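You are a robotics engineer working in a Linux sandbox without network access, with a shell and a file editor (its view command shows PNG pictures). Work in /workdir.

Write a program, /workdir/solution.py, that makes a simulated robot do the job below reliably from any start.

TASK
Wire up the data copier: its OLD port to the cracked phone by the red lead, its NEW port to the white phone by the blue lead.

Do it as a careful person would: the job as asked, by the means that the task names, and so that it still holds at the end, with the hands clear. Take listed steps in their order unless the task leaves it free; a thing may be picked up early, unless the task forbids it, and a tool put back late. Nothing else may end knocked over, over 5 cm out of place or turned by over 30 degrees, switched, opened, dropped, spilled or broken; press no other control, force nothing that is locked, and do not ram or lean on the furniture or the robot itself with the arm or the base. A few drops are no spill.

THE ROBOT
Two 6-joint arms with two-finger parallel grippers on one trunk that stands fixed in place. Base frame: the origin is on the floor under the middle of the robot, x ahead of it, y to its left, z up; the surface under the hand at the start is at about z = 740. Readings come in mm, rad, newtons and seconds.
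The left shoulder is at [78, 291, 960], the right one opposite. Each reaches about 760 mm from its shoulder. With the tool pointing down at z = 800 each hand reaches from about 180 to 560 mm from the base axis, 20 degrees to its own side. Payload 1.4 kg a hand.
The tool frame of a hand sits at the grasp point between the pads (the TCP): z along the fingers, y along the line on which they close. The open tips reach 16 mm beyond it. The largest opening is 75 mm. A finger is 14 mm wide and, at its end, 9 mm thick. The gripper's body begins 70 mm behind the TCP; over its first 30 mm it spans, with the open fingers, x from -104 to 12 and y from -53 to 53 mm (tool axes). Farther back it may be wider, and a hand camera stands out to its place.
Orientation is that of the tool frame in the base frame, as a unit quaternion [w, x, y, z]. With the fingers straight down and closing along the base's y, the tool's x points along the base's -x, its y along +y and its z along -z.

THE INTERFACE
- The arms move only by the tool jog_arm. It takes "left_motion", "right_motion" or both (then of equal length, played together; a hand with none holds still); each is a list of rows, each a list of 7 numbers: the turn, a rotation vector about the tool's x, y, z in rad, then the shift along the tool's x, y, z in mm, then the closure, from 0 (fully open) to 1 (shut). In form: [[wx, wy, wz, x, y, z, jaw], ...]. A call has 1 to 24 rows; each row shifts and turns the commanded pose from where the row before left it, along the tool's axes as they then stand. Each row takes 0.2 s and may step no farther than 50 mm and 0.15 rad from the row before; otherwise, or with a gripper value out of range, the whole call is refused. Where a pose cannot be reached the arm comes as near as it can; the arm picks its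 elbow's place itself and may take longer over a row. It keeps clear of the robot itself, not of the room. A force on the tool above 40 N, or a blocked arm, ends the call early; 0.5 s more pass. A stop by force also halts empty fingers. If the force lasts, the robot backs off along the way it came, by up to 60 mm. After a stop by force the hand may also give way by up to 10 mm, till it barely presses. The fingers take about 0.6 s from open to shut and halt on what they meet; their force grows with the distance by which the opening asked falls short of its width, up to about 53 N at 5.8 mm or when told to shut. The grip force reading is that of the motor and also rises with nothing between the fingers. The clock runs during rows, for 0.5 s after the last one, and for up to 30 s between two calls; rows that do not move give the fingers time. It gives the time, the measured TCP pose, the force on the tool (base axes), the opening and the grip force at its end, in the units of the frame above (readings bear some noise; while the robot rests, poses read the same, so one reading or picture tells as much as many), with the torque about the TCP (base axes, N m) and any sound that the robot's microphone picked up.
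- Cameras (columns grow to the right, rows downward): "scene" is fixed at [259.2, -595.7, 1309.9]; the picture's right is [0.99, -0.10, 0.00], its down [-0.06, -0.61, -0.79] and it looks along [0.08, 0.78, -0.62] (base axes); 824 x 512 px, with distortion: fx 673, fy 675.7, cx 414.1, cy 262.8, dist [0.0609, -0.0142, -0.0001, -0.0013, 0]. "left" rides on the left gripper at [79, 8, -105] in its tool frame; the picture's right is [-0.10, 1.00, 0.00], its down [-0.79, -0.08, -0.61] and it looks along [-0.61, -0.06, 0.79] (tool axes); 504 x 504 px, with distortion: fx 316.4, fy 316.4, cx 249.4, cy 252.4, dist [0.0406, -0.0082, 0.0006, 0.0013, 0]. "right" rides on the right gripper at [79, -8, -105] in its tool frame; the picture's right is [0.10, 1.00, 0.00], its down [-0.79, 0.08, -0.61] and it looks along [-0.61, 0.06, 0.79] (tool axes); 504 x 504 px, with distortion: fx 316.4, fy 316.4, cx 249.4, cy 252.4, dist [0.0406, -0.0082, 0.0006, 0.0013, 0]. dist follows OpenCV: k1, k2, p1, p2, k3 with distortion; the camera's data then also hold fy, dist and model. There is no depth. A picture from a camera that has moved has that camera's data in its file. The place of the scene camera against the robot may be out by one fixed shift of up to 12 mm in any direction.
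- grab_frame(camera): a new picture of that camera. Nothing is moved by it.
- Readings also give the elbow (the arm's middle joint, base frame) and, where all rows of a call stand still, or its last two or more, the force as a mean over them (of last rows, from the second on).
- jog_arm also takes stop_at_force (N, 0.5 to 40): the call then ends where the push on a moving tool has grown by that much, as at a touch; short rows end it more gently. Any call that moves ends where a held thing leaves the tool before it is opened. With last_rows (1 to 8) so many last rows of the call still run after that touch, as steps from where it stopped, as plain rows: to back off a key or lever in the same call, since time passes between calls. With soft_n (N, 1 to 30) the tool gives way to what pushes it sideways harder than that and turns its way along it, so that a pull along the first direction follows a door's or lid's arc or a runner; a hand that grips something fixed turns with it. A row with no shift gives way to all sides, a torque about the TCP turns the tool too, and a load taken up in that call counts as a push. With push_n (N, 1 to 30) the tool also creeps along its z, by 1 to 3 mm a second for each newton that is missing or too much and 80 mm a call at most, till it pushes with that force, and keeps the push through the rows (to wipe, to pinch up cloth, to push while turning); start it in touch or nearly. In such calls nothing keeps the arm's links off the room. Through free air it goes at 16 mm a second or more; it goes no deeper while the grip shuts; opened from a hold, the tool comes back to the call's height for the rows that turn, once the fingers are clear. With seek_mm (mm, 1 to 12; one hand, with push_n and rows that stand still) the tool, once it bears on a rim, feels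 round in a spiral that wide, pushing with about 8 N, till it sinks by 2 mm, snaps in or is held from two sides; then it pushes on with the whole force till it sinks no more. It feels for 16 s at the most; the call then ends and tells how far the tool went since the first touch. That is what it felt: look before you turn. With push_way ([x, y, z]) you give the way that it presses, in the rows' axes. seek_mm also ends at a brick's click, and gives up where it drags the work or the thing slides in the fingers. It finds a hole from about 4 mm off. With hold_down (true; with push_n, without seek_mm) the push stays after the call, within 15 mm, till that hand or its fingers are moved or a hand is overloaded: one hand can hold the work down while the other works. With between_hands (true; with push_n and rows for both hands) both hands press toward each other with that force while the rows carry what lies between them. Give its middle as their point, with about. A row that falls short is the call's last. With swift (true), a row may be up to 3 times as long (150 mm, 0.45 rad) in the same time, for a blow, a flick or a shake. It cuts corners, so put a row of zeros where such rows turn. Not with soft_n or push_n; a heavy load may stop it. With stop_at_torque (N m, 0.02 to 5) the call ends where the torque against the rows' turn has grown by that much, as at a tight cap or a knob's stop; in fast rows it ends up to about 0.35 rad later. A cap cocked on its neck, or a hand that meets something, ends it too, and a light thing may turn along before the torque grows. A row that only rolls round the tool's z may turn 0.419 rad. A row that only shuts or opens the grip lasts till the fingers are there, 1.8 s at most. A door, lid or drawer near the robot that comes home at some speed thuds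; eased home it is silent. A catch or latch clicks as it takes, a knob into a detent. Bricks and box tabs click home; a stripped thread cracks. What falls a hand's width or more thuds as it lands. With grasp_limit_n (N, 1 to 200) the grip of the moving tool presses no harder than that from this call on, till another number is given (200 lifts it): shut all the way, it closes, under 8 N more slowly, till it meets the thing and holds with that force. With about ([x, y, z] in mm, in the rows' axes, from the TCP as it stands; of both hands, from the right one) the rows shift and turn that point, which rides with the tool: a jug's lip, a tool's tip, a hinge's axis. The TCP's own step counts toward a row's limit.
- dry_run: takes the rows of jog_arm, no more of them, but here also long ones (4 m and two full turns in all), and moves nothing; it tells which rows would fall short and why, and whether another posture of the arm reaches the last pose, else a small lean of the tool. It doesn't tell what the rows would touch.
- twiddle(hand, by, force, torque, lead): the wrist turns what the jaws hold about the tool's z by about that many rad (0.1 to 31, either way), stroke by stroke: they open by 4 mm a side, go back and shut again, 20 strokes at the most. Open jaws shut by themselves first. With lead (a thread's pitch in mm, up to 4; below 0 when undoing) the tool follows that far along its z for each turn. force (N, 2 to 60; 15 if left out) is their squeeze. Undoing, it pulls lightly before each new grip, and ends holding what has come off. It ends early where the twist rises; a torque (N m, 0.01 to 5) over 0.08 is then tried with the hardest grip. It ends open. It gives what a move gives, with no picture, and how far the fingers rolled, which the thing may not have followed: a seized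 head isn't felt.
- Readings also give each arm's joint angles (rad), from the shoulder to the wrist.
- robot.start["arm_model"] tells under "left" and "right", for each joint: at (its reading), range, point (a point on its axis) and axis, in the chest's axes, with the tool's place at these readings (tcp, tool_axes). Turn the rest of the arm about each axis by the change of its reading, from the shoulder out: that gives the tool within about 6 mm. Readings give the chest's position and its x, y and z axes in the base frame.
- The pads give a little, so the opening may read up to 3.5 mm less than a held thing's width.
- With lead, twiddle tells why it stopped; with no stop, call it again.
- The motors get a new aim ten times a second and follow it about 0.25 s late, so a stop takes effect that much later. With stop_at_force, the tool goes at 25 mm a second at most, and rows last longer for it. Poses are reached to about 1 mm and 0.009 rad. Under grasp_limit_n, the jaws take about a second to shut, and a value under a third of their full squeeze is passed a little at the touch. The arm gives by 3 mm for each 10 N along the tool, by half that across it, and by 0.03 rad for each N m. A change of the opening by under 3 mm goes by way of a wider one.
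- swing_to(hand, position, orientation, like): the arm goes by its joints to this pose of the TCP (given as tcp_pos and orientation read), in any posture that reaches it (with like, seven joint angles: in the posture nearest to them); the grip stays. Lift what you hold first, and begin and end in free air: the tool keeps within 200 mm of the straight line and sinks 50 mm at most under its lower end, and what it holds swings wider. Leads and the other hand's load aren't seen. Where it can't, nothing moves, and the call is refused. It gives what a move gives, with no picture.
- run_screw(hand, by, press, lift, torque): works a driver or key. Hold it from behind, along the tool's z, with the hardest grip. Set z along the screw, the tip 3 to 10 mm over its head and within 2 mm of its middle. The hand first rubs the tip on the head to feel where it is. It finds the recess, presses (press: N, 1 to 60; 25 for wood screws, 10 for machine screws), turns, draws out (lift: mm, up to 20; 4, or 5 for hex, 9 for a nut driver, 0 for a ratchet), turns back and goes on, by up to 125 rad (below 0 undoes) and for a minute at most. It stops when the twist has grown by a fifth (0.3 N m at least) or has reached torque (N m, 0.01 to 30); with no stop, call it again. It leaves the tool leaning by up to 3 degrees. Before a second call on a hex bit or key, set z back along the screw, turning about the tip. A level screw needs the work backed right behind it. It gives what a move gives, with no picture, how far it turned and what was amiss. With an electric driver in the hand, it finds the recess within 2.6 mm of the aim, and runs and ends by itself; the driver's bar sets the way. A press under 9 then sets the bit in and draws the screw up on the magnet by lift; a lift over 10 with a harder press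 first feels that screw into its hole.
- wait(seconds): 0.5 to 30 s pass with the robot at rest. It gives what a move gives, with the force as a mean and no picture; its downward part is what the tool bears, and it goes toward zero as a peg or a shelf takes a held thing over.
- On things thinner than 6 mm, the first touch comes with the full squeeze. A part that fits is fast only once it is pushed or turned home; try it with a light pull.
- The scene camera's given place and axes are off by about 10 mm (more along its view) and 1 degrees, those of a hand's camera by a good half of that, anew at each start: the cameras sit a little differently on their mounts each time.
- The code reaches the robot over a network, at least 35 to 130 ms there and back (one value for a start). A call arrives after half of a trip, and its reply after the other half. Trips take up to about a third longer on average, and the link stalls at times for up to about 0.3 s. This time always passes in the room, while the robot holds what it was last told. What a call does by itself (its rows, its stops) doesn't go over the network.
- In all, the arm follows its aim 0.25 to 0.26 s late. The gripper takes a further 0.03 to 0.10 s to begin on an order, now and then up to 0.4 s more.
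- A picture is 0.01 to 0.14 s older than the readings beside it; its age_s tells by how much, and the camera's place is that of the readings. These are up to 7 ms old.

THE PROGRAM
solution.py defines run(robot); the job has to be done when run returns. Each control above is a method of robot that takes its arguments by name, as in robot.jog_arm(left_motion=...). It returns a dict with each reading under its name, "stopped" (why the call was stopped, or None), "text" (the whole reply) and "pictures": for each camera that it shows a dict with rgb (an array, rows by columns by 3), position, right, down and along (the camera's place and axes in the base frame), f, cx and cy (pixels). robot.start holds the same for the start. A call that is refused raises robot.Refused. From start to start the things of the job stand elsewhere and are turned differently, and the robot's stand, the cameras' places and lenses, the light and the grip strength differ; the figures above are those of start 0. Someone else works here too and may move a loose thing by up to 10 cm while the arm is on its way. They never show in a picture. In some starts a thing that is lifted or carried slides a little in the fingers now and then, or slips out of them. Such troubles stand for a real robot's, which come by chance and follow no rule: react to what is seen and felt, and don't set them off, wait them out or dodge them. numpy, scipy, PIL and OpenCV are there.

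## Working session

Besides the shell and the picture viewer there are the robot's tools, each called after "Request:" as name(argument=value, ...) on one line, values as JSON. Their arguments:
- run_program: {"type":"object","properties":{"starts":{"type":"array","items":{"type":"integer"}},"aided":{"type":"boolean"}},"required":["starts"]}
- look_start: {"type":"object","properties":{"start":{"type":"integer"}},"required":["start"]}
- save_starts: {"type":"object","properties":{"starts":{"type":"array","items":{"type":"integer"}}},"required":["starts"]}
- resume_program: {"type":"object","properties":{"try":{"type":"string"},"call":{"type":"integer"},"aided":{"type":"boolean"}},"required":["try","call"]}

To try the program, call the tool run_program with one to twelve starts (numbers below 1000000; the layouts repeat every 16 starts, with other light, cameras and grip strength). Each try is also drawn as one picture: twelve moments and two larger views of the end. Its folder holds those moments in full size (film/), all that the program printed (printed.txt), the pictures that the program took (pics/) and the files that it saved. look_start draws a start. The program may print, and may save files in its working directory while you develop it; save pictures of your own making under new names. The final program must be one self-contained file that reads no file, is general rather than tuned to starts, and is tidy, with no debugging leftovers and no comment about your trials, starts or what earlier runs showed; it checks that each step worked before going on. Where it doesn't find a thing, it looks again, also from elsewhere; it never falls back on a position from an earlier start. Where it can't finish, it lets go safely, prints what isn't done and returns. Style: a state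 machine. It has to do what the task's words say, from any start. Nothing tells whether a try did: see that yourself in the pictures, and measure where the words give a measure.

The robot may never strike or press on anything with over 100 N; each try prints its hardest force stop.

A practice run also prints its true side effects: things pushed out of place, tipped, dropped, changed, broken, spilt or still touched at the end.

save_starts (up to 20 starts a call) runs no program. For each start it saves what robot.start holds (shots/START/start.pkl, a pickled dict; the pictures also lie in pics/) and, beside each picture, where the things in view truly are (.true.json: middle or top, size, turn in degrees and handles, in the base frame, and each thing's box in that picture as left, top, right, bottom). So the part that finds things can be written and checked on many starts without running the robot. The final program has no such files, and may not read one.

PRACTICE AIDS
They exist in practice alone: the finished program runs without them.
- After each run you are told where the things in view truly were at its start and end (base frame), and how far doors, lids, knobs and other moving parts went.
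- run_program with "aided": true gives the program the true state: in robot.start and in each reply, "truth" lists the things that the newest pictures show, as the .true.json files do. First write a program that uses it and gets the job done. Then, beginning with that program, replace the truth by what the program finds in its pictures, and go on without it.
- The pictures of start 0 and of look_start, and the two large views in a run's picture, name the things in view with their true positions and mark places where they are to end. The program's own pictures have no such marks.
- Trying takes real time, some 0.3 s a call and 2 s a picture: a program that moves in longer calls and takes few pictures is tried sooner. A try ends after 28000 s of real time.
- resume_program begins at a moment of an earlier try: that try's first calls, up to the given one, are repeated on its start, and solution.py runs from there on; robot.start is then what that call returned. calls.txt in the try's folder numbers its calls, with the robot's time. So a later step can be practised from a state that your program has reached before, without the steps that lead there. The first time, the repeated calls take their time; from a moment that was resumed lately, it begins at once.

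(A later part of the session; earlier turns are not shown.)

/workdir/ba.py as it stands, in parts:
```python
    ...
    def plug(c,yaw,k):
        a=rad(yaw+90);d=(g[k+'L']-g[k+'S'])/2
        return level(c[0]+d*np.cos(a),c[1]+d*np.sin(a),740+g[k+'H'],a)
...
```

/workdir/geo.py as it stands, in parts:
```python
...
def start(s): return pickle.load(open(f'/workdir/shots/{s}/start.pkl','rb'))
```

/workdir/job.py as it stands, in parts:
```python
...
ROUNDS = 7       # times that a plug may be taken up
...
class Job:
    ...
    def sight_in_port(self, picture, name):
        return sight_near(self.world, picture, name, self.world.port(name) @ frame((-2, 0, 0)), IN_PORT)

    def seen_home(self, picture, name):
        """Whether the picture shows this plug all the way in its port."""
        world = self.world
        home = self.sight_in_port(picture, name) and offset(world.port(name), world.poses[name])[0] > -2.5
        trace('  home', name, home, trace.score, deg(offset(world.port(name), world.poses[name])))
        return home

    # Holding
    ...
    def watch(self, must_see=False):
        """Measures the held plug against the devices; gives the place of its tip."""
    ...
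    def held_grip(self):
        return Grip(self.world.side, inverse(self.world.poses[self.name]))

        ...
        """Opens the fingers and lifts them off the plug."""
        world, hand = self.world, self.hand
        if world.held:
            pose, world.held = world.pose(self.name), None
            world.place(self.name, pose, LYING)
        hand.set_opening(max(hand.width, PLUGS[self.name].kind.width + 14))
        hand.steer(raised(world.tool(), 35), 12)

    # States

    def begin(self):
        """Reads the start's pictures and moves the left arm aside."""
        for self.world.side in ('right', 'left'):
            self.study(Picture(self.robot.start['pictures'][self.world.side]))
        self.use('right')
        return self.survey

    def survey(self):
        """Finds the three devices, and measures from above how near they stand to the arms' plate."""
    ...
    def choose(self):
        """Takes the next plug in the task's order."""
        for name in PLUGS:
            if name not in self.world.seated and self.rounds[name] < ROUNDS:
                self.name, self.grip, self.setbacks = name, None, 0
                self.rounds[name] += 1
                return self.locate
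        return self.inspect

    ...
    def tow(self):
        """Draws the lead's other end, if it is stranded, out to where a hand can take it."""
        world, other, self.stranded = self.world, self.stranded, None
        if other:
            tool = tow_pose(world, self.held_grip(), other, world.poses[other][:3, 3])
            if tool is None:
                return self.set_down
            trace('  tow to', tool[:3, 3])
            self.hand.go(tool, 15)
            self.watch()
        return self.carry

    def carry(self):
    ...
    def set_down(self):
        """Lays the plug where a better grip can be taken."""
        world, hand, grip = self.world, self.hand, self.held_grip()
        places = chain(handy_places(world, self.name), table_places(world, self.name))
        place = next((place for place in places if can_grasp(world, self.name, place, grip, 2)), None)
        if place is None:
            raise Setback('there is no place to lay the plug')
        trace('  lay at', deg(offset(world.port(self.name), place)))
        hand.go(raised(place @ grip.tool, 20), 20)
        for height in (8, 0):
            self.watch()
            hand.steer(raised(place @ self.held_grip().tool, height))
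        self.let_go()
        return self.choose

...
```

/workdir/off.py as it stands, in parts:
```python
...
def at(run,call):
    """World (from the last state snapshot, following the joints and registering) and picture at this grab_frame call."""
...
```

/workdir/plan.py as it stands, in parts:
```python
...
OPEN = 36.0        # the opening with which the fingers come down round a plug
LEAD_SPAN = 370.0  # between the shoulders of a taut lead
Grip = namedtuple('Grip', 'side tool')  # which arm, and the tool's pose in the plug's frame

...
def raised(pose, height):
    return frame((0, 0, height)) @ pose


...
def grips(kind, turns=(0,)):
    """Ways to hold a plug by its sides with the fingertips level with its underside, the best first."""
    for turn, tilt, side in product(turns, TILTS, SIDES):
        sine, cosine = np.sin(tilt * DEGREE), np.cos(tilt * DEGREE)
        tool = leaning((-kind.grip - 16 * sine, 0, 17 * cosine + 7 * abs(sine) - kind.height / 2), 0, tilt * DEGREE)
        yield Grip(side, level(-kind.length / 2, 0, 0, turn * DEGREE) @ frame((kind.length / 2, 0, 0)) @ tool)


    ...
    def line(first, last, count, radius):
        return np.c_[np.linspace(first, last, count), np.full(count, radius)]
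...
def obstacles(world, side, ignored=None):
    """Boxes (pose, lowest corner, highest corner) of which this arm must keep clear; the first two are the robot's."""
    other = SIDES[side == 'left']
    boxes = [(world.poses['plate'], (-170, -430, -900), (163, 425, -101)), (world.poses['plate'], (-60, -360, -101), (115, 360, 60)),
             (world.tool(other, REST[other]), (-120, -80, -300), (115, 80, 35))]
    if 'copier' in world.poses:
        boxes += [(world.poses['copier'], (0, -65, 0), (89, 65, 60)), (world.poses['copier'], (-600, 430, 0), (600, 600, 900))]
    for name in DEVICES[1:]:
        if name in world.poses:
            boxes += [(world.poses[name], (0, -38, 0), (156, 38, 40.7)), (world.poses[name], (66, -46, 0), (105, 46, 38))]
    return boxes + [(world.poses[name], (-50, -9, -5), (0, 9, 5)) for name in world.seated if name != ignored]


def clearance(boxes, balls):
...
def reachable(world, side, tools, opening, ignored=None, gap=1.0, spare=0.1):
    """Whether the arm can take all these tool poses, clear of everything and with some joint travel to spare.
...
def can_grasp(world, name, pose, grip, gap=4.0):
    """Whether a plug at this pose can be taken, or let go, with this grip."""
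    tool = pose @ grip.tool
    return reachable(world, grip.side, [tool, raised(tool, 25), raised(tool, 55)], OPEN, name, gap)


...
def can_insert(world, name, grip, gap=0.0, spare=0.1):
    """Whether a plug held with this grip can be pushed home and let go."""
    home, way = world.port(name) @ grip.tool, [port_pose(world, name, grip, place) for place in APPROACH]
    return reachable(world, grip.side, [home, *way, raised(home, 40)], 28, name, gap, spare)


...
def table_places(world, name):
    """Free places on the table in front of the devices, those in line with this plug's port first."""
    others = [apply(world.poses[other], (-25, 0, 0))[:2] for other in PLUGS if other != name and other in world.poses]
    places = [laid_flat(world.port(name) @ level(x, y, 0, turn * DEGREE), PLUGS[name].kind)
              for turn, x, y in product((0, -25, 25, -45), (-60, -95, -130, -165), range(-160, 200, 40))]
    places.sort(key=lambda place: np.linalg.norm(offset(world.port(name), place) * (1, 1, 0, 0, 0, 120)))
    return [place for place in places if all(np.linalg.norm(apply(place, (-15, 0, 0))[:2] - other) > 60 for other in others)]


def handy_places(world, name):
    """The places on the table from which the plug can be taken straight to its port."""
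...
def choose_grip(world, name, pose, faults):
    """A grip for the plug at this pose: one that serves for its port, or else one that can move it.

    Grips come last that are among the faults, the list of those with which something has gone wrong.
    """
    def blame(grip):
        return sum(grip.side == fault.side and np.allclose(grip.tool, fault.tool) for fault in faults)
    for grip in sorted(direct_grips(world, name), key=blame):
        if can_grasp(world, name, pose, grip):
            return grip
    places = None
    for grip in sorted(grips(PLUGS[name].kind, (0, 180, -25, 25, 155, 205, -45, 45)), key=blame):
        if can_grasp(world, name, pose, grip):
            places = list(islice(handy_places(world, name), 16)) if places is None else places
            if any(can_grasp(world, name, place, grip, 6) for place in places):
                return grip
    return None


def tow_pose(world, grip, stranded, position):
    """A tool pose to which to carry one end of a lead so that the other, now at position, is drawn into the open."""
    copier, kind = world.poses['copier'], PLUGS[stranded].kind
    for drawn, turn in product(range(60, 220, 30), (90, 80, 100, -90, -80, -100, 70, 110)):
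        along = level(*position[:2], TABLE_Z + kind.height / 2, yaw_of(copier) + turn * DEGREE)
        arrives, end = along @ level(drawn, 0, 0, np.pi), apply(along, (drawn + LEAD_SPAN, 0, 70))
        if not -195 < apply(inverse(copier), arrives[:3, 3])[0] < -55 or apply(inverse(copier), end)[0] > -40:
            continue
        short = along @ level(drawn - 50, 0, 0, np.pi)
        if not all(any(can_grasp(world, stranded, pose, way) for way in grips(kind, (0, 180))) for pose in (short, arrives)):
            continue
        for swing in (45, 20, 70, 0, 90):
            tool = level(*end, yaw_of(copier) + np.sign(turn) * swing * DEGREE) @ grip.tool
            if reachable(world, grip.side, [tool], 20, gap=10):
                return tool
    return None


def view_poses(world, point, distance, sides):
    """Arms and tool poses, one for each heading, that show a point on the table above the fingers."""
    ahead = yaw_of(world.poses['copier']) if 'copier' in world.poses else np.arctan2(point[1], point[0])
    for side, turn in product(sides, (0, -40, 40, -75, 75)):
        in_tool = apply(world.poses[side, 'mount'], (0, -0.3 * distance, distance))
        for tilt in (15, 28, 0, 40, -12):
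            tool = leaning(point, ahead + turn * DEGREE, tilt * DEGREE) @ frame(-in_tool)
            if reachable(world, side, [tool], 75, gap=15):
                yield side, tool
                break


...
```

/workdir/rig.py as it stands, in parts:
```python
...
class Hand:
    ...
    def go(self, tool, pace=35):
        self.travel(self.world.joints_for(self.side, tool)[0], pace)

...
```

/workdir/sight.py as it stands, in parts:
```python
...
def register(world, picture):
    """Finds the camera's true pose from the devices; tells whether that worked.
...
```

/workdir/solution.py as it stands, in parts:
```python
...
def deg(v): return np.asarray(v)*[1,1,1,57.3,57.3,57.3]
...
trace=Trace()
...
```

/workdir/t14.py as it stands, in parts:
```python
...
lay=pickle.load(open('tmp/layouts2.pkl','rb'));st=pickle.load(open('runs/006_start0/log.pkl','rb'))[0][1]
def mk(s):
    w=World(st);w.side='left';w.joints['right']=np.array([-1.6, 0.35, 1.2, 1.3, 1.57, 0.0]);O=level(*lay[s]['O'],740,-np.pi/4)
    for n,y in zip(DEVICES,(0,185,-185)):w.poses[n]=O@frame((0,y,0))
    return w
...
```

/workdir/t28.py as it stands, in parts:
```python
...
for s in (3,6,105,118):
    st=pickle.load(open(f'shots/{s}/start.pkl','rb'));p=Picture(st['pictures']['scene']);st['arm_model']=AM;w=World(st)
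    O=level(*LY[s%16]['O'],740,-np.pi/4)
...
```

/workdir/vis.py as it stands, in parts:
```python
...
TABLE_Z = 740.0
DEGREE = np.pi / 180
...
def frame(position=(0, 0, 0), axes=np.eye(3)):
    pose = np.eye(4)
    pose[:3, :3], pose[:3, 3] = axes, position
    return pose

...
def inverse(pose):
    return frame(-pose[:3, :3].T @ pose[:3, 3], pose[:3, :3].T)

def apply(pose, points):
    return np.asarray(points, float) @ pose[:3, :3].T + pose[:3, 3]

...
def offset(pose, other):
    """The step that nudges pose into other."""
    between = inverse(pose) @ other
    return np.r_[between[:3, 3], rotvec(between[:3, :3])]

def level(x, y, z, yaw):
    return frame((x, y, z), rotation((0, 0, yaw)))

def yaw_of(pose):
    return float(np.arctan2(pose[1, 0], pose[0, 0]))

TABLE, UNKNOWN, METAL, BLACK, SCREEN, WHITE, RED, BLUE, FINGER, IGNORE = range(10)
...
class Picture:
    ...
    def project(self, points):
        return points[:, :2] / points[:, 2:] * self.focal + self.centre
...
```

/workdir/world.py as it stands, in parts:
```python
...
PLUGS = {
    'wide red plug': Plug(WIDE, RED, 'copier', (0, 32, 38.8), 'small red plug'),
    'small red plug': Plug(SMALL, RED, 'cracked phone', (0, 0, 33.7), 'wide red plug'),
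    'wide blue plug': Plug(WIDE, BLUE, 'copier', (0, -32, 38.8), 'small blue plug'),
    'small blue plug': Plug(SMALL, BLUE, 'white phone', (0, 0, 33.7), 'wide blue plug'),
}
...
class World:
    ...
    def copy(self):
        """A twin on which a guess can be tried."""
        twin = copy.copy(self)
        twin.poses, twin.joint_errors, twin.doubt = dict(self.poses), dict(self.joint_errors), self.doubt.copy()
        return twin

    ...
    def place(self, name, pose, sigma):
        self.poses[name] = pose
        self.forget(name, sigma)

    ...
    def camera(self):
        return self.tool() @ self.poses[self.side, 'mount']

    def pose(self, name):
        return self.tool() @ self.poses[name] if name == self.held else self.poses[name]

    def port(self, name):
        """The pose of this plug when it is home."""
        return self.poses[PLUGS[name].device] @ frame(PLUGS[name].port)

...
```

```bash
cd /workdir && sed -n '/^c143 /,/^c180 /p' runs/022_start2/dev.txt | cut -c1-190 | head -70; cat pic.py off.py
```

```text
c143 p67   home wide blue plug True 0.93 [ 0.4 -0.2  0.1 -0.2  0.  -0.2]
c143 p67 STATE choose wide blue plug
c143 p67 STATE locate small blue plug
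c144 p67 travel left (1, np.float64(3.6)) err [ 1.  -0.6 -2.8  0.2  0.4 -0.2]
c145 p68  patch [235. 206.] [('small blue plug', 0.89)]
c145 p68     small blue plug [ 183.  -142.2  744.2] [-65.8   0.8   0.5] (185.0, -142.0, 744.0, -65.0, 90)
c145 p68   grip small blue plug right tilt -22 turn 45 stranded None
c146 p68 travel left (1, np.float64(18.3)) err [ 1.9 -0.4  1.6  0.2  0.1 -0.1]
c147 p68 travel right (1, np.float64(65.8)) err [-0.   0.6 -0.   0.2  0.1  0.1]
c148 p68 travel left (1, np.float64(6.3)) err [ 3.3 -0.5 -0.6 -0.1  0.3 -0.2]
c149 p69  patch [280.   2.] [('small blue plug', 0.52)]
c149 p69  patch [234. 163.] [('small blue plug', 0.88)]
c149 p69     small blue plug [ 183.5 -141.7  744.1] [-66.6   0.7   1.5] (185.0, -142.0, 744.0, -65.0, 90)
c149 p69 STATE grasp small blue plug
c150 p69 travel left (1, np.float64(8.4)) err [-2.   0.2 -1.7  0.1 -0.5  0. ]
c151 p69 travel right (1, np.float64(2.0)) err [-0.4  1.5  1.2  0.2 -0.   0.1]
c152 p70   miss [ 0.2  6.1 53.7] (6, 218, 0.92) 0.88
c152 p70     small blue plug [ 178.3 -142.9  744. ] [-64.8   0.1   2.3] (185.0, -142.0, 744.0, -65.0, 90)
c154 p71   miss [-2.5  1.7 31. ] (6, 218, 0.92) 0.81
c154 p71     small blue plug [ 178.7 -143.2  744. ] [-64.5  -0.    0. ] (185.0, -142.0, 744.0, -65.0, 90)
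c156 p72 SETBACK the plug is no longer where it was
c156 p72 STATE recover small blue plug
c158 p72 STATE choose small blue plug
c158 p72 STATE locate small blue plug
c159 p72 travel right (1, np.float64(2.0)) err [-2.1 -0.2  0.  -0.   0.1  0.3]
c160 p73  patch [299. 128.] [('small blue plug', 0.91)]
c160 p73     small blue plug [ 183.  -142.6  744. ] [-64.9   0.1   1.5] (185.0, -142.0, 744.0, -65.0, 90)
c160 p73   grip small blue plug right tilt -22 turn 45 stranded None
c160 p73 STATE grasp small blue plug
c161 p73 travel right (1, np.float64(2.0)) err [-1.  -0.2  0.1  0.1 -0.4 -0.2]
c162 p74   miss [ 1.9 -0.4 54.7] (8, 176, 0.89) 0.9
c162 p74     small blue plug [ 182.7 -141.2  744. ] [-64.8   0.1   2.7] (185.0, -142.0, 744.0, -65.0, 90)
c164 p75   miss [-0.3  1.6 29.9] (8, 176, 0.89) 0.88
c164 p75     small blue plug [ 181.9 -141.7  743.9] [-65.2  -0.3   3. ] (185.0, -142.0, 744.0, -65.0, 90)
c166 p76   miss [-1.1 -1.9 13.3] (8, 176, 0.89) 0.79
c166 p76     small blue plug [ 182.9 -142.   744. ] [-64.8  -0.    0. ] (185.0, -142.0, 744.0, -65.0, 90)
c168 p77  patch [501. 274.] [('small blue plug', 0.74)]
c168 p77 SETBACK the plug is no longer where it was
c168 p77 STATE recover small blue plug
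c170 p77 STATE choose small blue plug
c170 p77 STATE locate small blue plug
c171 p77 travel right (1, np.float64(1.5)) err [-1.8  2.2  0.5 -0.2  0.3  0.3]
c172 p77 travel left (1, np.float64(6.3)) err [-0.8  1.3 -1.5 -0.4 -0.1  0.1]
c173 p78  patch [224.   3.] [('small blue plug', 0.41)]
c173 p78  patch [230. 157.] [('small blue plug', 0.88)]
c173 p78     small blue plug [ 183.  -141.9  743.9] [-63.6  -0.5   0.6] (185.0, -142.0, 744.0, -65.0, 90)
c173 p78   grip small blue plug right tilt -22 turn 45 stranded None
c174 p78 travel left (1, np.float64(8.5)) err [-3.2  3.1  1.3  0.3 -0.1 -0.1]
c175 p78 travel right (1, np.float64(65.3)) err [-0.4  0.1  1.7 -0.2  0.6  0.3]
c176 p78 travel left (1, np.float64(6.7)) err [-2.6 -0.4 -2.2 -0.2 -0.2  0. ]
c177 p79  patch [232. 154.] [('small blue plug', 0.89)]
c177 p79     small blue plug [ 183.  -141.7  744. ] [-65.3   0.3   1.4] (185.0, -142.0, 744.0, -65.0, 90)
c177 p79 STATE grasp small blue plug
c178 p79 travel left (1, np.float64(6.8)) err [-2.2  1.  -2.9  0.3 -0.5  0.2]
c179 p79 travel right (1, np.float64(2.0)) err [-0.4 -0.3 -2.6 -0.2 -0.4  0.2]
c180 p80   miss [ 2.   1.  57.2] (6, 221, 0.9) 0.91
import sys,pickle,cv2,numpy as np,glob
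# pic.py RUN:call ... -> tmp/a.png (picture taken at or before that call); env CROP, SC
import os
crop=eval(os.environ.get('CROP','(0,0,504,504)'));sc=float(os.environ.get('SC',.8));cols=int(os.environ.get('COLS',4));ims=[]
for a in sys.argv[1:]:
    run,cs=a.split(':');L=pickle.load(open(f'/workdir/runs/{run}/log.pkl','rb'))
    for c in map(int,cs.split(',')):
        while L[c][0]!='grab_frame':c-=1
        im=list(L[c][1]['pictures'].values())[0]['rgb'][crop[1]:crop[3],crop[0]:crop[2],::-1];im=cv2.resize(im,None,fx=sc,fy=sc,interpolation=cv2.INTER_CUBIC if sc>1 else cv2.INTER_AREA)
        cv2.putText(im,f'{run[9:]}:{c}',(5,16),0,.5,(0,255,255),1);ims.append(im)
cols=min(cols,len(ims))
while len(ims)%cols:ims.append(0*ims[0])
cv2.imwrite('/workdir/tmp/a.png',np.vstack([np.hstack(ims[i:i+cols]) for i in range(0,len(ims),cols)]))
import glob,sys
from solution import *
def replay(run,right_first=True):
    """Yields (picture index, world, picture) with the camera registered, for a logged run."""
    L=pickle.load(open(glob.glob(f'/workdir/runs/{run}*')[0]+'/log.pkl','rb'));st=L[0][1];w=World(st);k=0
    for s in SIDES[::-1]:
        w.side=s;p=Picture(st['pictures'][s]);sight_hand(w,p)
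        if right_first:
            register(w,p);sight_devices(w,p);yield 0,w,p
    for n,r in L[1:]:
        if n=='jog_arm':w.follow('left' if 'left_motion' in r['args'] else 'right',r)
        if n=='grab_frame':
            k+=1;s=r['args']['camera']
            if s=='scene':continue
            w.side=s;p=Picture(r['pictures'][s]);register(w,p)
            if not all(d in w.poses for d in DEVICES):sight_devices(w,p)
            yield k,w,p
def draw(p,sc=1):
    im=p.rgb[:,:,::-1].clip(0,255).astype(np.uint8).copy();im=cv2.resize(im,None,fx=sc,fy=sc)
    pts,e,sure=trace.last
    for (u,v),a,b in zip(pts['pixel'],e,sure):cv2.circle(im,(int(sc*(u+.5)),int(sc*(v+.5))),1,(0,255,0) if abs(a)<1 and b>.3 else (0,0,255),-1)
    return im
LY=pickle.load(open('tmp/layouts2.pkl','rb'))
def at(run,call):
    """World (from the last state snapshot, following the joints and registering) and picture at this grab_frame call."""
    d=f'/workdir/runs/{run}';L=pickle.load(open(d+'/log.pkl','rb'));S=pickle.load(open(d+'/states.pkl','rb'))
    c0=max(c for c in S if c<call);j,_=thaw2(S[c0]);w=j.world
    for i in range(c0+1,call+1):
        n,r=L[i]
        if n=='jog_arm':w.follow('left' if 'left_motion' in r['args'] else 'right',r)
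        if n=='grab_frame':
            w.side=r['args']['camera'];p=Picture(r['pictures'][w.side])
            if i<call:register(w,p)
    return j,w,p
```

```bash
cd /workdir && SC=.75 python3 pic.py 022_start2:152,154,156,166 022_start13:95,101,111,129
```

```text
(no output)
```

View /workdir/tmp/a.png

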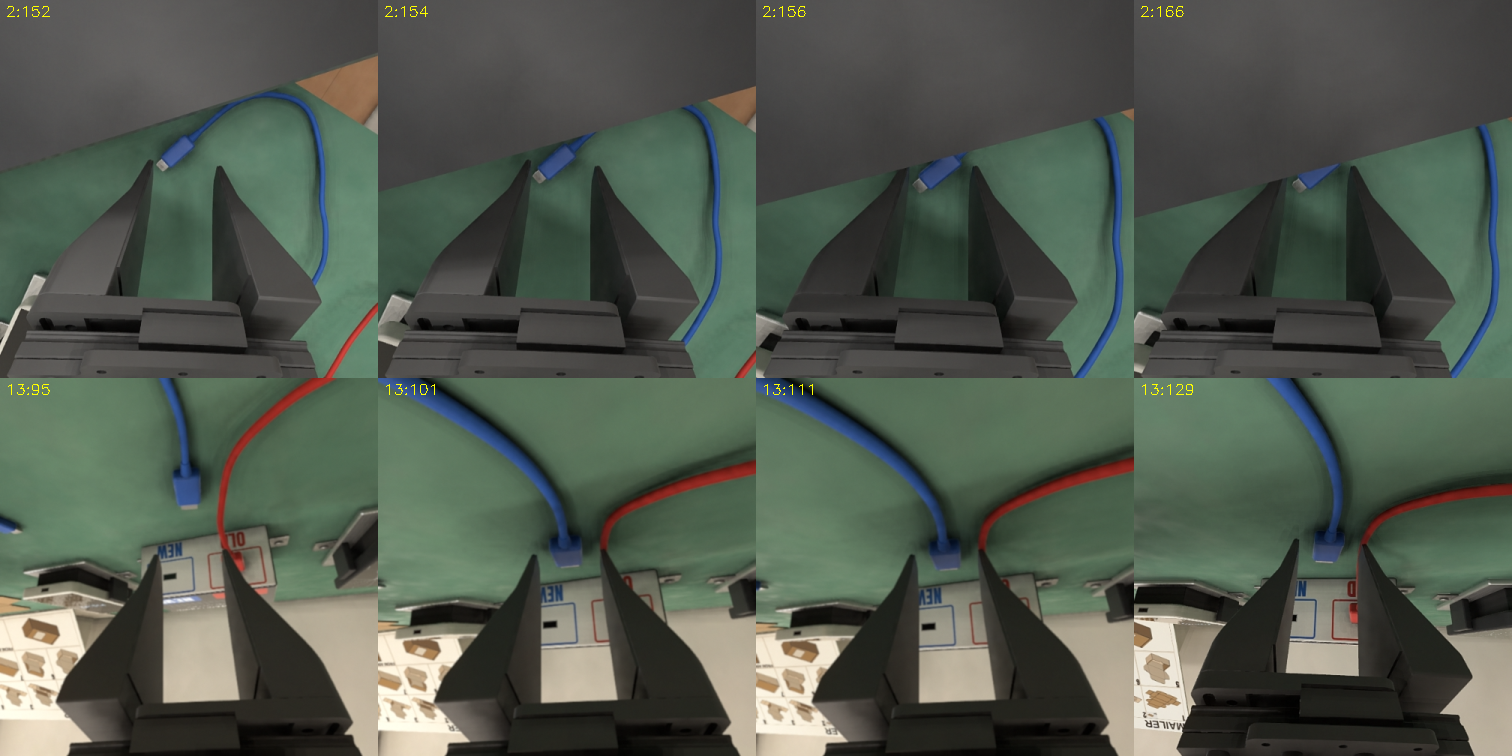

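```bash
cd /workdir && cat t13.py t14.py; python3 - <<'E'
import pickle,numpy as np
LY=pickle.load(open('tmp/layouts2.pkl','rb'))
print(type(LY), LY[0] if not isinstance(LY,dict) else list(LY.items())[0])
E
```

```text
from solution import *
import time
lay=pickle.load(open('tmp/layouts2.pkl','rb'));st=pickle.load(open('runs/006_start0/log.pkl','rb'))[0][1]
def gs(g):
    if g is None:return 'none'
    T=g.tool;return f"{g.side[0]}{round(np.degrees(np.arcsin(-T[2,0])))}"+('h' if abs(T[2,3]-17.5)<.3 and abs(T[2,0]-.139)<.01 else '')+(f"/{round(np.degrees(np.arctan2(-T[0,1],T[1,1])))}" if T[1,1]<.99 else '')
for s in range(16):
    w=World(st);w.side='left';w.joints['right']=np.array([-1.6, 0.35, 1.2, 1.3, 1.57, 0.0]);O=level(*lay[s]['O'],740,-np.pi/4);t0=time.time()
    for n,y in zip(DEVICES,(0,185,-185)):w.poses[n]=O@frame((0,y,0))
    out=[]
    for n,p in PLUGS.items():
        x,y,a=lay[s][n];P=level(x,y,744,a*DEGREE)@frame(((p.kind.length+8-p.kind.shell_length)/2,0,0))
        D=direct_grips(w,n);g=choose_grip(w,n,P,[]);d=g is not None and can_insert(w,n,g)
        out.append(gs(g)+('' if d else '*')+(' ['+','.join(map(gs,D))+']' if 1 else ''))
        if g is None and n=='small blue plug':T=tow_pose(w,last,n,P[:3,3]);out.append(f'tow {T is not None and T[:3,3].round()}')
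        last=g
    print(s,' | '.join(out),round(time.time()-t0,1))
print(w.tool('right')[:3])
from solution import *
lay=pickle.load(open('tmp/layouts2.pkl','rb'));st=pickle.load(open('runs/006_start0/log.pkl','rb'))[0][1]
def mk(s):
    w=World(st);w.side='left';w.joints['right']=np.array([-1.6, 0.35, 1.2, 1.3, 1.57, 0.0]);O=level(*lay[s]['O'],740,-np.pi/4)
    for n,y in zip(DEVICES,(0,185,-185)):w.poses[n]=O@frame((0,y,0))
    return w
if __name__=='__main__':
  print(mk(0).chains['right'].limits.round(2).T)
  for s in (6,8,2,13):
    w=mk(s);n='small blue plug';print(s,w.port(n)[:3,3])
    for g in grips(SMALL):
        if g.side=='left':
            w.joints['right']=np.array([-1.6, 0.35, 1.2, 1.3, 1.57, 0.0]);continue
        home=w.port(n)@g.tool;before=w.port(n)@frame((-24,0,0))@g.tool
        B=obstacles(w,g.side,n);o=[]
        for T in (home,before,raised(home,40)):
            q,m=w.joints_for(g.side,T);lo,hi=w.chains[g.side].limits.T
            o.append(f"hc {hand_clearance(B,T,28):5.1f} ac {arm_clearance(w,B,g.side,q):5.1f} sp {np.minimum(q-lo,hi-q).min():5.2f} m{m:.0f}")
        print('  ',round(np.degrees(np.arcsin(-g.tool[2,0]))),' | '.join(o),np.array2string(q,precision=2))
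<class 'dict'> (0, {'O': array([445.26995166, -90.92407187]), 'wide red plug': (395.0, 28.0, -61.0), 'small red plug': (539.0, 83.0, -79.0), 'wide blue plug': (362.0, -83.0, -86.0), 'small blue plug': (211.0, -116.0, -68.0)})
```

```bash
cd /workdir && python3 - <<'E'
from t14 import *
for s in range(16):
    O=level(*lay[s]['O'],740,-np.pi/4);o=[]
    for n in PLUGS:
        x,y,a=lay[s][n];p=apply(inverse(O),(x,y,744));o.append(f"({p[0]:5.0f},{p[1]:5.0f},{a+45:4.0f})")
    print(f"{s:2d} O=({lay[s]['O'][0]:.0f},{lay[s]['O'][1]:.0f})",*o,' smallblue base',lay[s]['small blue plug'][:2])
E
python3 - <<'E'
import pickle,glob
for d in sorted(glob.glob('/workdir/runs/02[012]_*')):
    log=pickle.load(open(d+'/log.pkl','rb'));last={};out=[]
    for i,(n,r) in enumerate(log):
        for t in r.get('truth',[]):
            if t['name'] in('small blue plug','small red plug') and t['centre'][2]<746:
                v=(t['centre'][0],t['centre'][1],t.get('yaw'));l=last.get(t['name'])
                if l is None or max(abs(a-b) for a,b in zip(v,l))>6: out.append((t['name'][6],i,*map(int,v)));last[t['name']]=v
    print(d[14:],sorted(out))
E
```

```text
 0 O=(445,-91) ( -120,   49, -16) (  -57,  189, -34) (  -64,  -53, -41) ( -148, -183, -23)  smallblue base (211.0, -116.0)
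 1 O=(445,-162) (  -67,  145, -22) (   10,  278, -40) ( -130,   23,   6) (  -93, -128,  24)  smallblue base (289.0, -187.0)
 2 O=(409,-128) (  -53,   78,  12) (  -64,  233,  -6) ( -173,   30,  -2) ( -158, -123,  16)  smallblue base (211.0, -103.0)
 3 O=(444,-162) (  -58,   79,   5) (  -48,  234, -13) (  -56,  -97,  -1) (  -37, -251,  17)  smallblue base (240.0, -313.0)
 4 O=(409,-127) (  -91,   -6,   9) (  -95,  149,  -9) ( -117, -105,  12) (  -63, -251,  30)  smallblue base (187.0, -260.0)
 5 O=(410,-126) ( -128,   93, -25) (  -44,  222, -43) (  -41,  -35, -43) ( -130, -162, -25)  smallblue base (204.0, -149.0)
 6 O=(373,-233) (  -55,  102,  13) (  -68,  257,  -5) (  -94,  -15,  -1) (  -76, -169,  17)  smallblue base (200.0, -299.0)
 7 O=(480,-197) (  -50,  119,   2) (  -33,  273, -16) ( -187,   -7,  11) ( -136, -154,  29)  smallblue base (275.0, -209.0)
 8 O=(374,-162) (  -47,  132,  -8) (   -4,  281, -26) ( -139,  -53,  20) (  -65, -189,  38)  smallblue base (194.0, -250.0)
 9 O=(480,-127) (  -55,  106,  42) ( -141,  234,  24) ( -161,   -9,  23) (  -81, -141,  41)  smallblue base (323.0, -170.0)
10 O=(480,-56) ( -159,   96, -30) (  -63,  218, 312) ( -108,  -74, -13) ( -121, -228,   5)  smallblue base (233.0, -132.0)
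11 O=(480,-56) (  -66,   35,   6) (  -60,  190, -12) (  -50, -105, -25) (  -95, -253,  -7)  smallblue base (234.0, -167.0)
12 O=(445,-91) ( -127,  102, -25) (  -43,  231, -43) ( -174,   -7,  32) (  -75, -126,  50)  smallblue base (303.0, -128.0)
13 O=(409,-126) (  -39,  114,   2) (  -24,  268, -16) (  -80,   13, -13) (  -94, -141,   5)  smallblue base (243.0, -160.0)
14 O=(482,-58) ( -119,    2,  10) ( -124,  157,  -8) (  -81,  -72,   2) (  -54, -225,  20)  smallblue base (284.0, -179.0)
15 O=(409,-128) (  -74,    3,  10) (  -80,  157,  -8) (  -72,  -58,   2) (  -47, -211,  20)  smallblue base (227.0, -244.0)
020_start14 [('b', 0, 284, -179, -115), ('b', 111, 288, -177, -138), ('r', 0, 505, 140, -143), ('r', 35, 518, 145, -133)]
020_start9 [('b', 0, 323, -170, -94), ('b', 115, 323, -179, -107), ('b', 127, 321, -188, -113), ('r', 0, 546, 138, -111), ('r', 25, 547, 136, -104), ('r', 39, 547, 135, -97)]
021_start1 [('b', 0, 289, -187, -111), ('r', 0, 649, 27, -175), ('r', 23, 619, 15, -121), ('r', 61, 601, 11, -126), ('r', 104, 590, 11, -129)]
021_start12 [('b', 0, 303, -128, -85), ('r', 0, 578, 102, -178), ('r', 23, 573, 93, -134)]
021_start13 [('b', 0, 243, -160, -130), ('b', 107, 240, -163, -118), ('b', 140, 242, -175, -157), ('b', 143, 236, -176, -128), ('b', 161, 236, -179, -153), ('b', 168, 260, -174, -160), ('b', 169, 256, -172, -125), ('b', 170, 255, -172, -117), ('b', 181, 256, -174, -142), ('b', 186, 258, -170, -161), ('b', 189, 255, -173, -126), ('b', 190, 254, -174, -118), ('b', 201, 254, -173, -143), ('b', 206, 260, -173, -160), ('b', 209, 256, -171, -124), ('b', 210, 255, -169, -117), ('b', 221, 257, -169, -142), ('b', 228, 260, -175, -161), ('b', 229, 255, -174, -126), ('b', 230, 254, -172, -118), ('b', 241, 257, -173, -142), ('b', 246, 257, -174, -160), ('b',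 249, 250, -175, -129), ('b', 250, 251, -173, -121), ('r', 0, 582, 80, -151), ('r', 23, 569, 69, -116)]
021_start3 [('b', 0, 240, -313, -118), ('b', 135, 247, -310, -150), ('b', 170, 247, -311, -176), ('b', 223, 302, -276, -120), ('b', 238, 301, -279, -145), ('b', 245, 291, -212, -135), ('b', 246, 287, -215, -122), ('r', 0, 575, 37, -148), ('r', 23, 574, 34, -128)]
021_start7 [('b', 0, 275, -209, -106), ('b', 167, 270, -233, -136), ('b', 177, 266, -240, -143), ('r', 0, 650, 20, -151), ('r', 19, 636, 9, -112)]
022_start0 [('b', 0, 211, -116, -158), ('b', 139, 207, -118, -146), ('b', 142, 308, -39, -173), ('b', 145, 279, -112, -114), ('b', 147, 275, -120, -114), ('b', 153, 270, -131, -118), ('b', 161, 265, -139, -125), ('r', 0, 539, 83, -169), ('r', 23, 539, 80, -152)]
022_start12 [('b', 0, 303, -128, -85), ('b', 125, 302, -147, -100), ('b', 139, 300, -154, -104), ('b', 158, 302, -157, -129), ('r', 0, 578, 102, -178), ('r', 23, 572, 93, -134)]
022_start13 [('b', 0, 243, -160, -130), ('b', 143, 239, -163, -117), ('b', 183, 243, -172, -159), ('b', 190, 291, -158, -161), ('b', 191, 290, -154, -121), ('b', 193, 277, -167, -105), ('b', 206, 277, -169, -129), ('r', 0, 582, 80, -151), ('r', 23, 570, 70, -116)]
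022_start2 [('b', 0, 211, -103, -119), ('b', 121, 198, -128, -144), ('b', 129, 192, -135, -148), ('b', 135, 185, -142, -155), ('r', 0, 529, 82, -141), ('r', 23, 528, 78, -128)]
```

```bash
cd /workdir
cat > t32.py <<'E'
# top view (copier frame) of pictures of a run, back-projected on the table
from off import *
import sys
ims=[]
for a in sys.argv[1:]:
    run,c=a.split(':');j,w,p=at(run,int(c));register(w,p)
    g=np.stack([*np.mgrid[100:-301:-1,300:-301:-1].astype(float),np.full((401,601),2.)],-1)
    px=p.project(apply(inverse(w.camera())@w.poses['copier'],g.reshape(-1,3))).reshape(401,601,2).astype(np.float32)
    im=cv2.remap(p.rgb,px,None,cv2.INTER_LINEAR)[:,:,::-1].clip(0,255).astype(np.uint8).copy()
    for x in range(0,401,50):cv2.line(im,(0,x),(600,x),(90,90,90),1);cv2.putText(im,str(100-x),(0,x),0,.35,(0,255,255))
    for y in range(0,601,50):cv2.line(im,(y,0),(y,400),(90,90,90),1);cv2.putText(im,str(300-y),(y,398),0,.35,(0,255,255))
    ims.append(im)
while len(ims)%2:ims.append(0*ims[0])
cv2.imwrite('tmp/a.png',np.vstack([np.hstack(ims[i:i+2]) for i in range(0,len(ims),2)]))
E
python3 t32.py 022_start13:3 022_start13:93 022_start12:91 022_start0:93
```

```text
(no output)
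```

View /workdir/tmp/a.png

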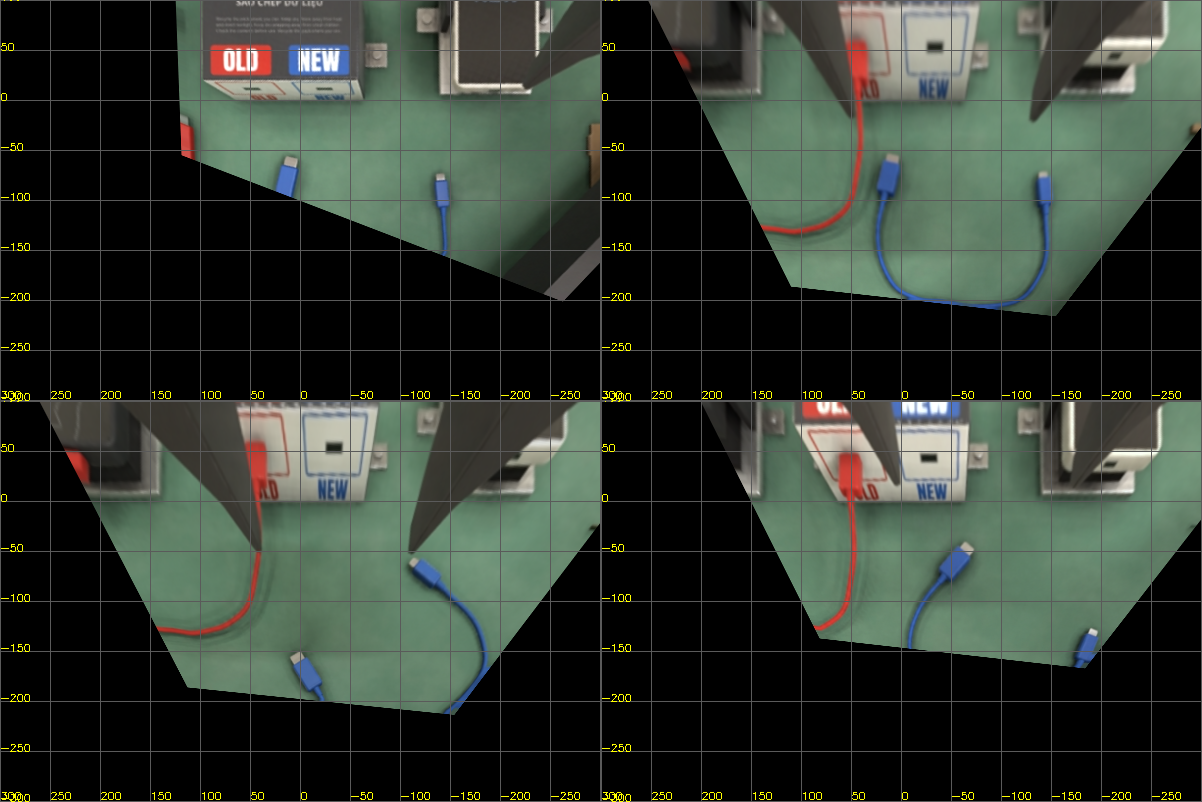

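```bash
cd /workdir && cat > t33.py <<'E'
from t14 import *
ims=[]
for s in range(16):
    st=pickle.load(open(f'shots/{s}/start.pkl','rb'));p=Picture(st['pictures']['scene']);O=level(*lay[s]['O'],740,-np.pi/4)
    g=np.stack([*np.mgrid[150:-451:-2.5,450:-451:-2.5].astype(float),np.full((241,361),2.)],-1)
    px=p.project(apply(inverse(p.told)@O,g.reshape(-1,3))).reshape(241,361,2).astype(np.float32)
    im=cv2.remap(p.rgb,px,None,cv2.INTER_LINEAR)[:,:,::-1].clip(0,255).astype(np.uint8).copy()
    for x in (0,-200,-300):r=int((150-x)/2.5);cv2.line(im,(0,r),(360,r),(200,200,0),1);cv2.putText(im,str(x),(0,r),0,.35,(0,255,255))
    cv2.putText(im,str(s),(170,14),0,.5,(0,255,255));ims.append(im)
cv2.imwrite('tmp/a.png',np.vstack([np.hstack(ims[i:i+4]) for i in range(0,16,4)]))
E
python3 t33.py
```

```text
(no output)
```

View /workdir/tmp/a.png

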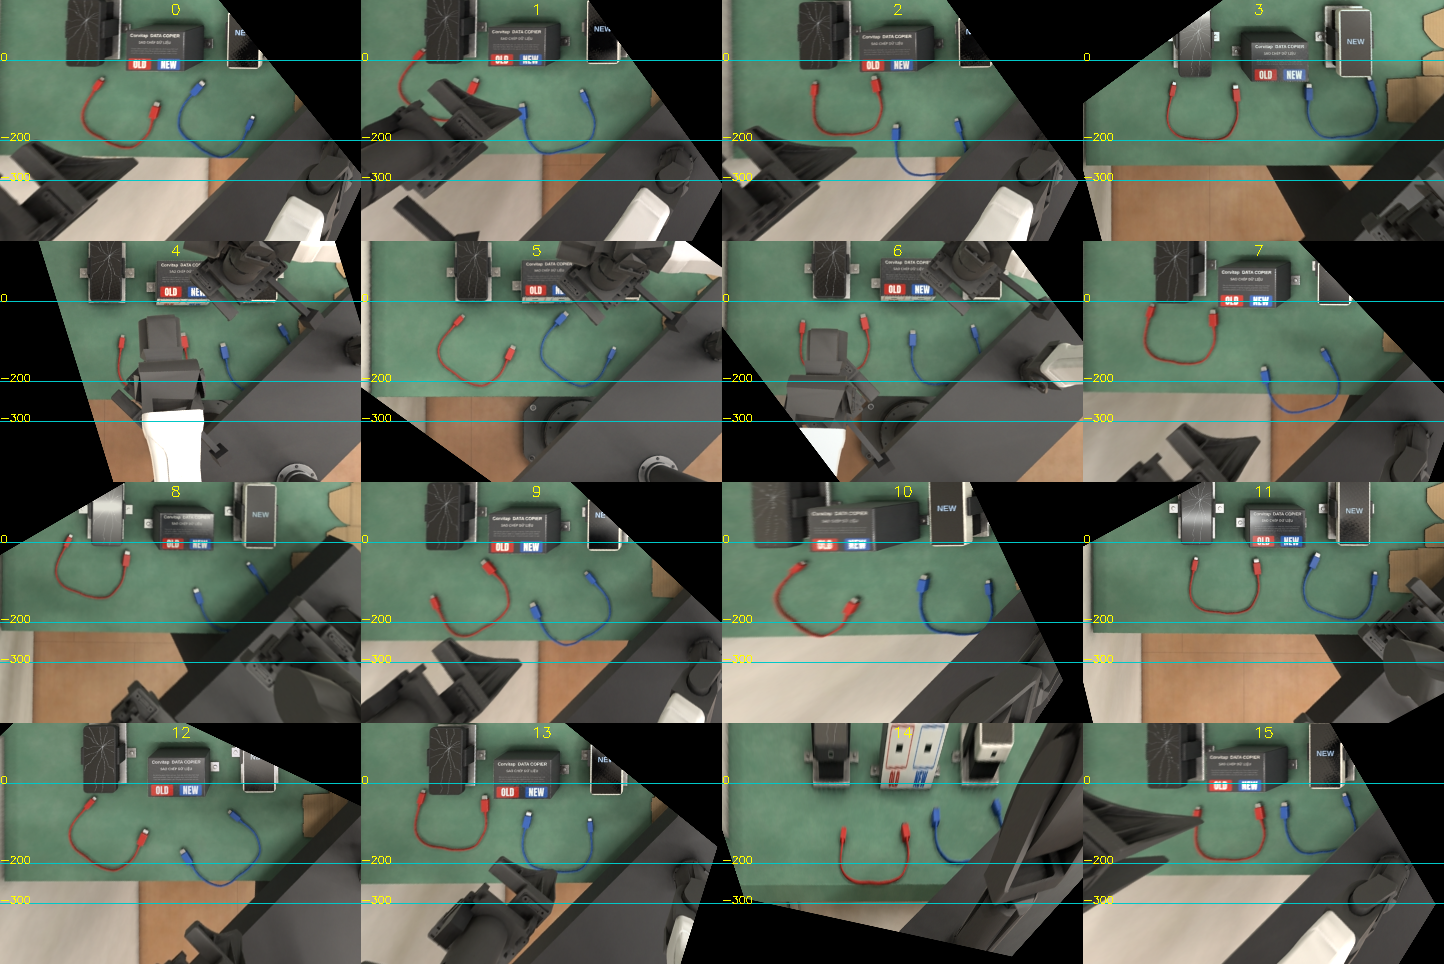

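```bash
cd /workdir && mkdir -p old/v4 && cp vis.py models.py arm.py world.py sight.py plan.py rig.py job.py old/v4/ && python3 - <<'E'
import re
p=open('plan.py').read()
p=p.replace('''LEAD_SPAN = 370.0  # between the shoulders of a taut lead
''','''LEAD_SPAN = 315.0  # between a lead's plugs when one drags the other
''')
p=p.replace('''    return boxes + [(world.poses[name], (-50, -9, -5), (0, 9, 5)) for name in world.seated if name != ignored]
''','''    for name in sorted(world.seated - {ignored}):
        boxes.append((world.poses[name], (-50, -9, -5), (0, 9, 5)))
        if PLUGS[name].partner in world.seated - {ignored}:
            right, left = sorted((0, offset(world.poses[name], world.poses[PLUGS[name].partner])[1]))
            boxes += [(world.poses[name], (-105, right - 3, -40), (0, left + 3, 0)),
                      (world.poses[name], (-145, right + 25, -40), (0, left - 25, -15))]
    return boxes
''')
p=p.replace('''    """Boxes (pose, lowest corner, highest corner) of which this arm must keep clear; the first two are the robot's."""
''','''    """Boxes (pose, lowest corner, highest corner) of which this arm must keep clear; the first two are the robot's.

    The last ones are the plugs that are home and the loop of a lead that has both its ends in.
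    """
''')
p=p.replace('''    """Whether a plug at this pose can be taken, or let go, with this grip."""
    tool = pose @ grip.tool
    return reachable(world, grip.side, [tool, raised(tool, 25), raised(tool, 55)], OPEN, name, gap)
''','''    """Whether a plug at this pose can be taken, or let go, with this grip, and the plate does not hide it."""
    tool = pose @ grip.tool
    sight = np.linspace((tool @ world.poses[grip.side, 'mount'])[:3, 3], apply(pose, (-30, 0, 0)), 30)
    if clearance(obstacles(world, grip.side)[:1], np.c_[sight, np.zeros(30)]) < 0:
        return False
    return reachable(world, grip.side, [tool, raised(tool, 25), raised(tool, 55)], OPEN, name, gap)
''')
p=p.replace("product((0, -25, 25, -45), (-60, -95, -130, -165), range(-160, 200, 40))","product((0, -25, 25, -45, 45), (-60, -95, -130, -165, -185), range(-160, 200, 40))")
p=p.replace("(0, 180, -25, 25, 155, 205, -45, 45)","(0, 180, -25, 25, 155, 205)")
a=p.index('def tow_pose');b=p.index('def view_poses')
p=p[:a]+'''def tow_plan(world, grip, stranded):
    """How to draw a lead's stranded end into the open by the held one: the tool's goal, and where that end arrives."""
    copier, kind, lies = world.poses['copier'], PLUGS[stranded].kind, world.poses[stranded]
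    for drawn, turn in product(range(60, 220, 30), (90, -90, 80, -80, 100, -100, 70, -70, 60, -60)):
        along = level(*lies[:2, 3], TABLE_Z + kind.height / 2, yaw_of(copier) + turn * DEGREE)
        end = apply(along, (drawn + LEAD_SPAN, 0, 70))
        cord = apply(inverse(copier) @ along, [(drawn + step, 0, 0) for step in np.linspace(0, LEAD_SPAN, 12)])
        if not -170 < cord[0, 0] < -50 or cord[-1, 0] < -220 or ((cord[:, 0] > -30) & (np.abs(cord[:, 1]) < 100)).any():
            continue
        arrivals = [along @ level(drawn + step, 0, 0, -(turn + np.sign(turn) * swing) * DEGREE) for step, swing in ((0, 35), (-30, 15), (15, 55))]
        if not all(any(can_grasp(world, stranded, pose, way) for way in grips(kind)) for pose in arrivals):
            continue
        for swing in (45, 20, 70, 0, 90):
            tool = level(*end, yaw_of(copier) + np.sign(turn) * swing * DEGREE) @ grip.tool
            if reachable(world, grip.side, [tool], 20, gap=10):
                return tool, arrivals[0]
    return None


'''+p[b:]
open('plan.py','w').write(p)
j=open('job.py').read()
j=j.replace('''        home = self.sight_in_port(picture, name) and offset(world.port(name), world.poses[name])[0] > -2.5
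        trace('  home', name, home, trace.score, deg(offset(world.port(name), world.poses[name])))
        return home
''','''        if not self.sight_in_port(picture, name):
            return False
        depth, *_, yaw = offset(world.port(name), world.poses[name])
        trace('  home', name, trace.score, deg(offset(world.port(name), world.poses[name])))
        return depth > -1.4 and abs(yaw) < 2.5 * DEGREE
''')
j=j.replace('''        """Takes the next plug in the task's order."""
        for name in PLUGS:
''','''        """Takes the next plug."""
        for name in sorted(PLUGS, key=self.rank):
''')
j=j.replace('''    # States

''','''    def rank(self, name):
        """The red lead goes first, and of a lead the end with less room, since moving one end moves the other."""
        return PLUGS[name].colour != RED, self.world.port(name)[0, 3]

    def too_early(self):
        """Whether the other end of the lead at hand is to go in before this one."""
        partner = PLUGS[self.name].partner
        return partner not in self.world.seated and self.rank(partner) < self.rank(self.name) and self.rounds[partner] < ROUNDS

    # States

''')
j=j.replace('''        if other:
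            tool = tow_pose(world, self.held_grip(), other, world.poses[other][:3, 3])
            if tool is None:
                return self.set_down
            trace('  tow to', tool[:3, 3])
            self.hand.go(tool, 15)
            self.watch()
        return self.carry
''','''        plan = other and tow_plan(world, self.held_grip(), other)
        if plan:
            tool, world.poses[other] = plan
            trace('  tow to', apply(inverse(world.poses['copier']), [tool[:3, 3], plan[1][:3, 3]]).ravel())
            self.hand.go(tool, 15)
            self.watch()
        return self.set_down if self.too_early() else self.carry
''')
j=j.replace('''        """Lays the plug where a better grip can be taken."""
        world, hand, grip = self.world, self.hand, self.held_grip()
        places = chain(handy_places(world, self.name), table_places(world, self.name))
''','''        """Lays the plug where a better grip can be taken, or else where it leaves the lead's other end in peace."""
        world, hand, grip = self.world, self.hand, self.held_grip()
        places = chain(handy_places(world, self.name), table_places(world, self.name))
        if self.too_early():
            here, there = world.pose(self.name)[:2, 3], world.poses[PLUGS[self.name].partner][:2, 3]
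            wanted = there + LEAD_WIDTH * (here - there) / np.linalg.norm(here - there)
            places = sorted(table_places(world, self.name), key=lambda place: np.linalg.norm(place[:2, 3] - wanted))
''')
open('job.py','w').write(j)
p=open('plan.py').read()
p=p.replace('''LEAD_SPAN = 315.0 ''','''LEAD_WIDTH = 170.0  # between a lead's plugs when it lies at ease
LEAD_SPAN = 315.0 ''')
open('plan.py','w').write(p)
E
./mk.sh; cat > t13.py <<'E'
from t14 import *
import time,sys
def gs(g):
    if g is None:return 'none'
    T=g.tool;return f"{g.side[0]}{round(np.degrees(np.arcsin(-T[2,0])))}"+(f"/{round(np.degrees(np.arctan2(-T[0,1],T[1,1])))}" if T[1,1]<.99 else '')
def cf(w,P):return apply(inverse(w.poses['copier']),P[:3,3])[:2].round()
for s in map(int,sys.argv[1:]):
    w=mk(s);t0=time.time();out=[]
    for n,p in PLUGS.items():
        x,y,a=lay[s][n];w.poses[n]=level(x,y,744,a*DEGREE)@frame(((p.kind.length+8-p.kind.shell_length)/2,0,0))
    for ends in (('wide red plug','small red plug'),('small blue plug','wide blue plug')):
        G={n:choose_grip(w,n,w.poses[n],[]) for n in ends}
        for n in ends:
            g=G[n];o=PLUGS[n].partner;out.append(n[0]+':'+gs(g)+('' if g is None or can_insert(w,n,g) else '*'))
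            if g is None and G[o]:
                T=tow_plan(w,G[o],n);out.append(f'tow {T and (cf(w,T[0]),cf(w,T[1]),gs(choose_grip(w,n,T[1],[])))}'.replace('array',''))
        for n in ends:w.poses[n]=w.port(n);w.seated.add(n)
    print(s,' | '.join(out),round(time.time()-t0,1),flush=True)
E
(python3 t13.py 0 1 2 3 4 5 6 7 > tmp/o1.txt 2>&1 &) ; python3 t13.py 8 9 10 11 12 13 14 15; sleep 20; cat tmp/o1.txt
```

```text
8 w:l34 | s:l28 | s:none | tow (([-139.,  204.]), ([-71., -93.]), 'r8') | w:l-8* 24.0
9 w:l34 | s:l40 | s:r28 | w:l34 10.8
10 w:l34 | s:l28/25* | s:r-8* | w:l34 16.5
11 w:l34 | s:l34 | s:l15/-25* | w:l34 12.9
12 w:l34 | s:l34 | s:r15 | w:l15* 10.6
13 w:l34 | s:l28 | s:l22/-25* | w:none | tow None 10.3
14 w:l34 | s:l34 | s:l28/-25* | w:l34 13.5
15 w:l34 | s:l28 | s:none | tow (([-126.,  171.]), ([ -50., -118.]), 'r8') | w:l34 9.7
0 w:l34 | s:l28 | s:l-8/25* | w:l34 19.5
1 w:l34 | s:l46/25* | s:r8 | w:l34 12.0
2 w:l34 | s:l28 | s:l-8/-25* | w:l34 12.1
3 w:l34 | s:l34 | s:none | tow (([-127.,  190.]), ([-51., -99.]), 'r22') | w:l34 7.9
4 w:l34 | s:l28 | s:none | tow None | w:r-8* 13.2
5 w:l34 | s:l28 | s:none | tow (([-133.,  184.]), ([-118., -107.]), 'l28') | w:l28/25* 16.7
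6 w:l34 | s:l34 | s:none | tow (([-85., 218.]), ([-64., -75.]), 'l28') | w:l34 8.2
7 w:r34 | s:l40/25* | s:r4 | w:r34 13.0
```

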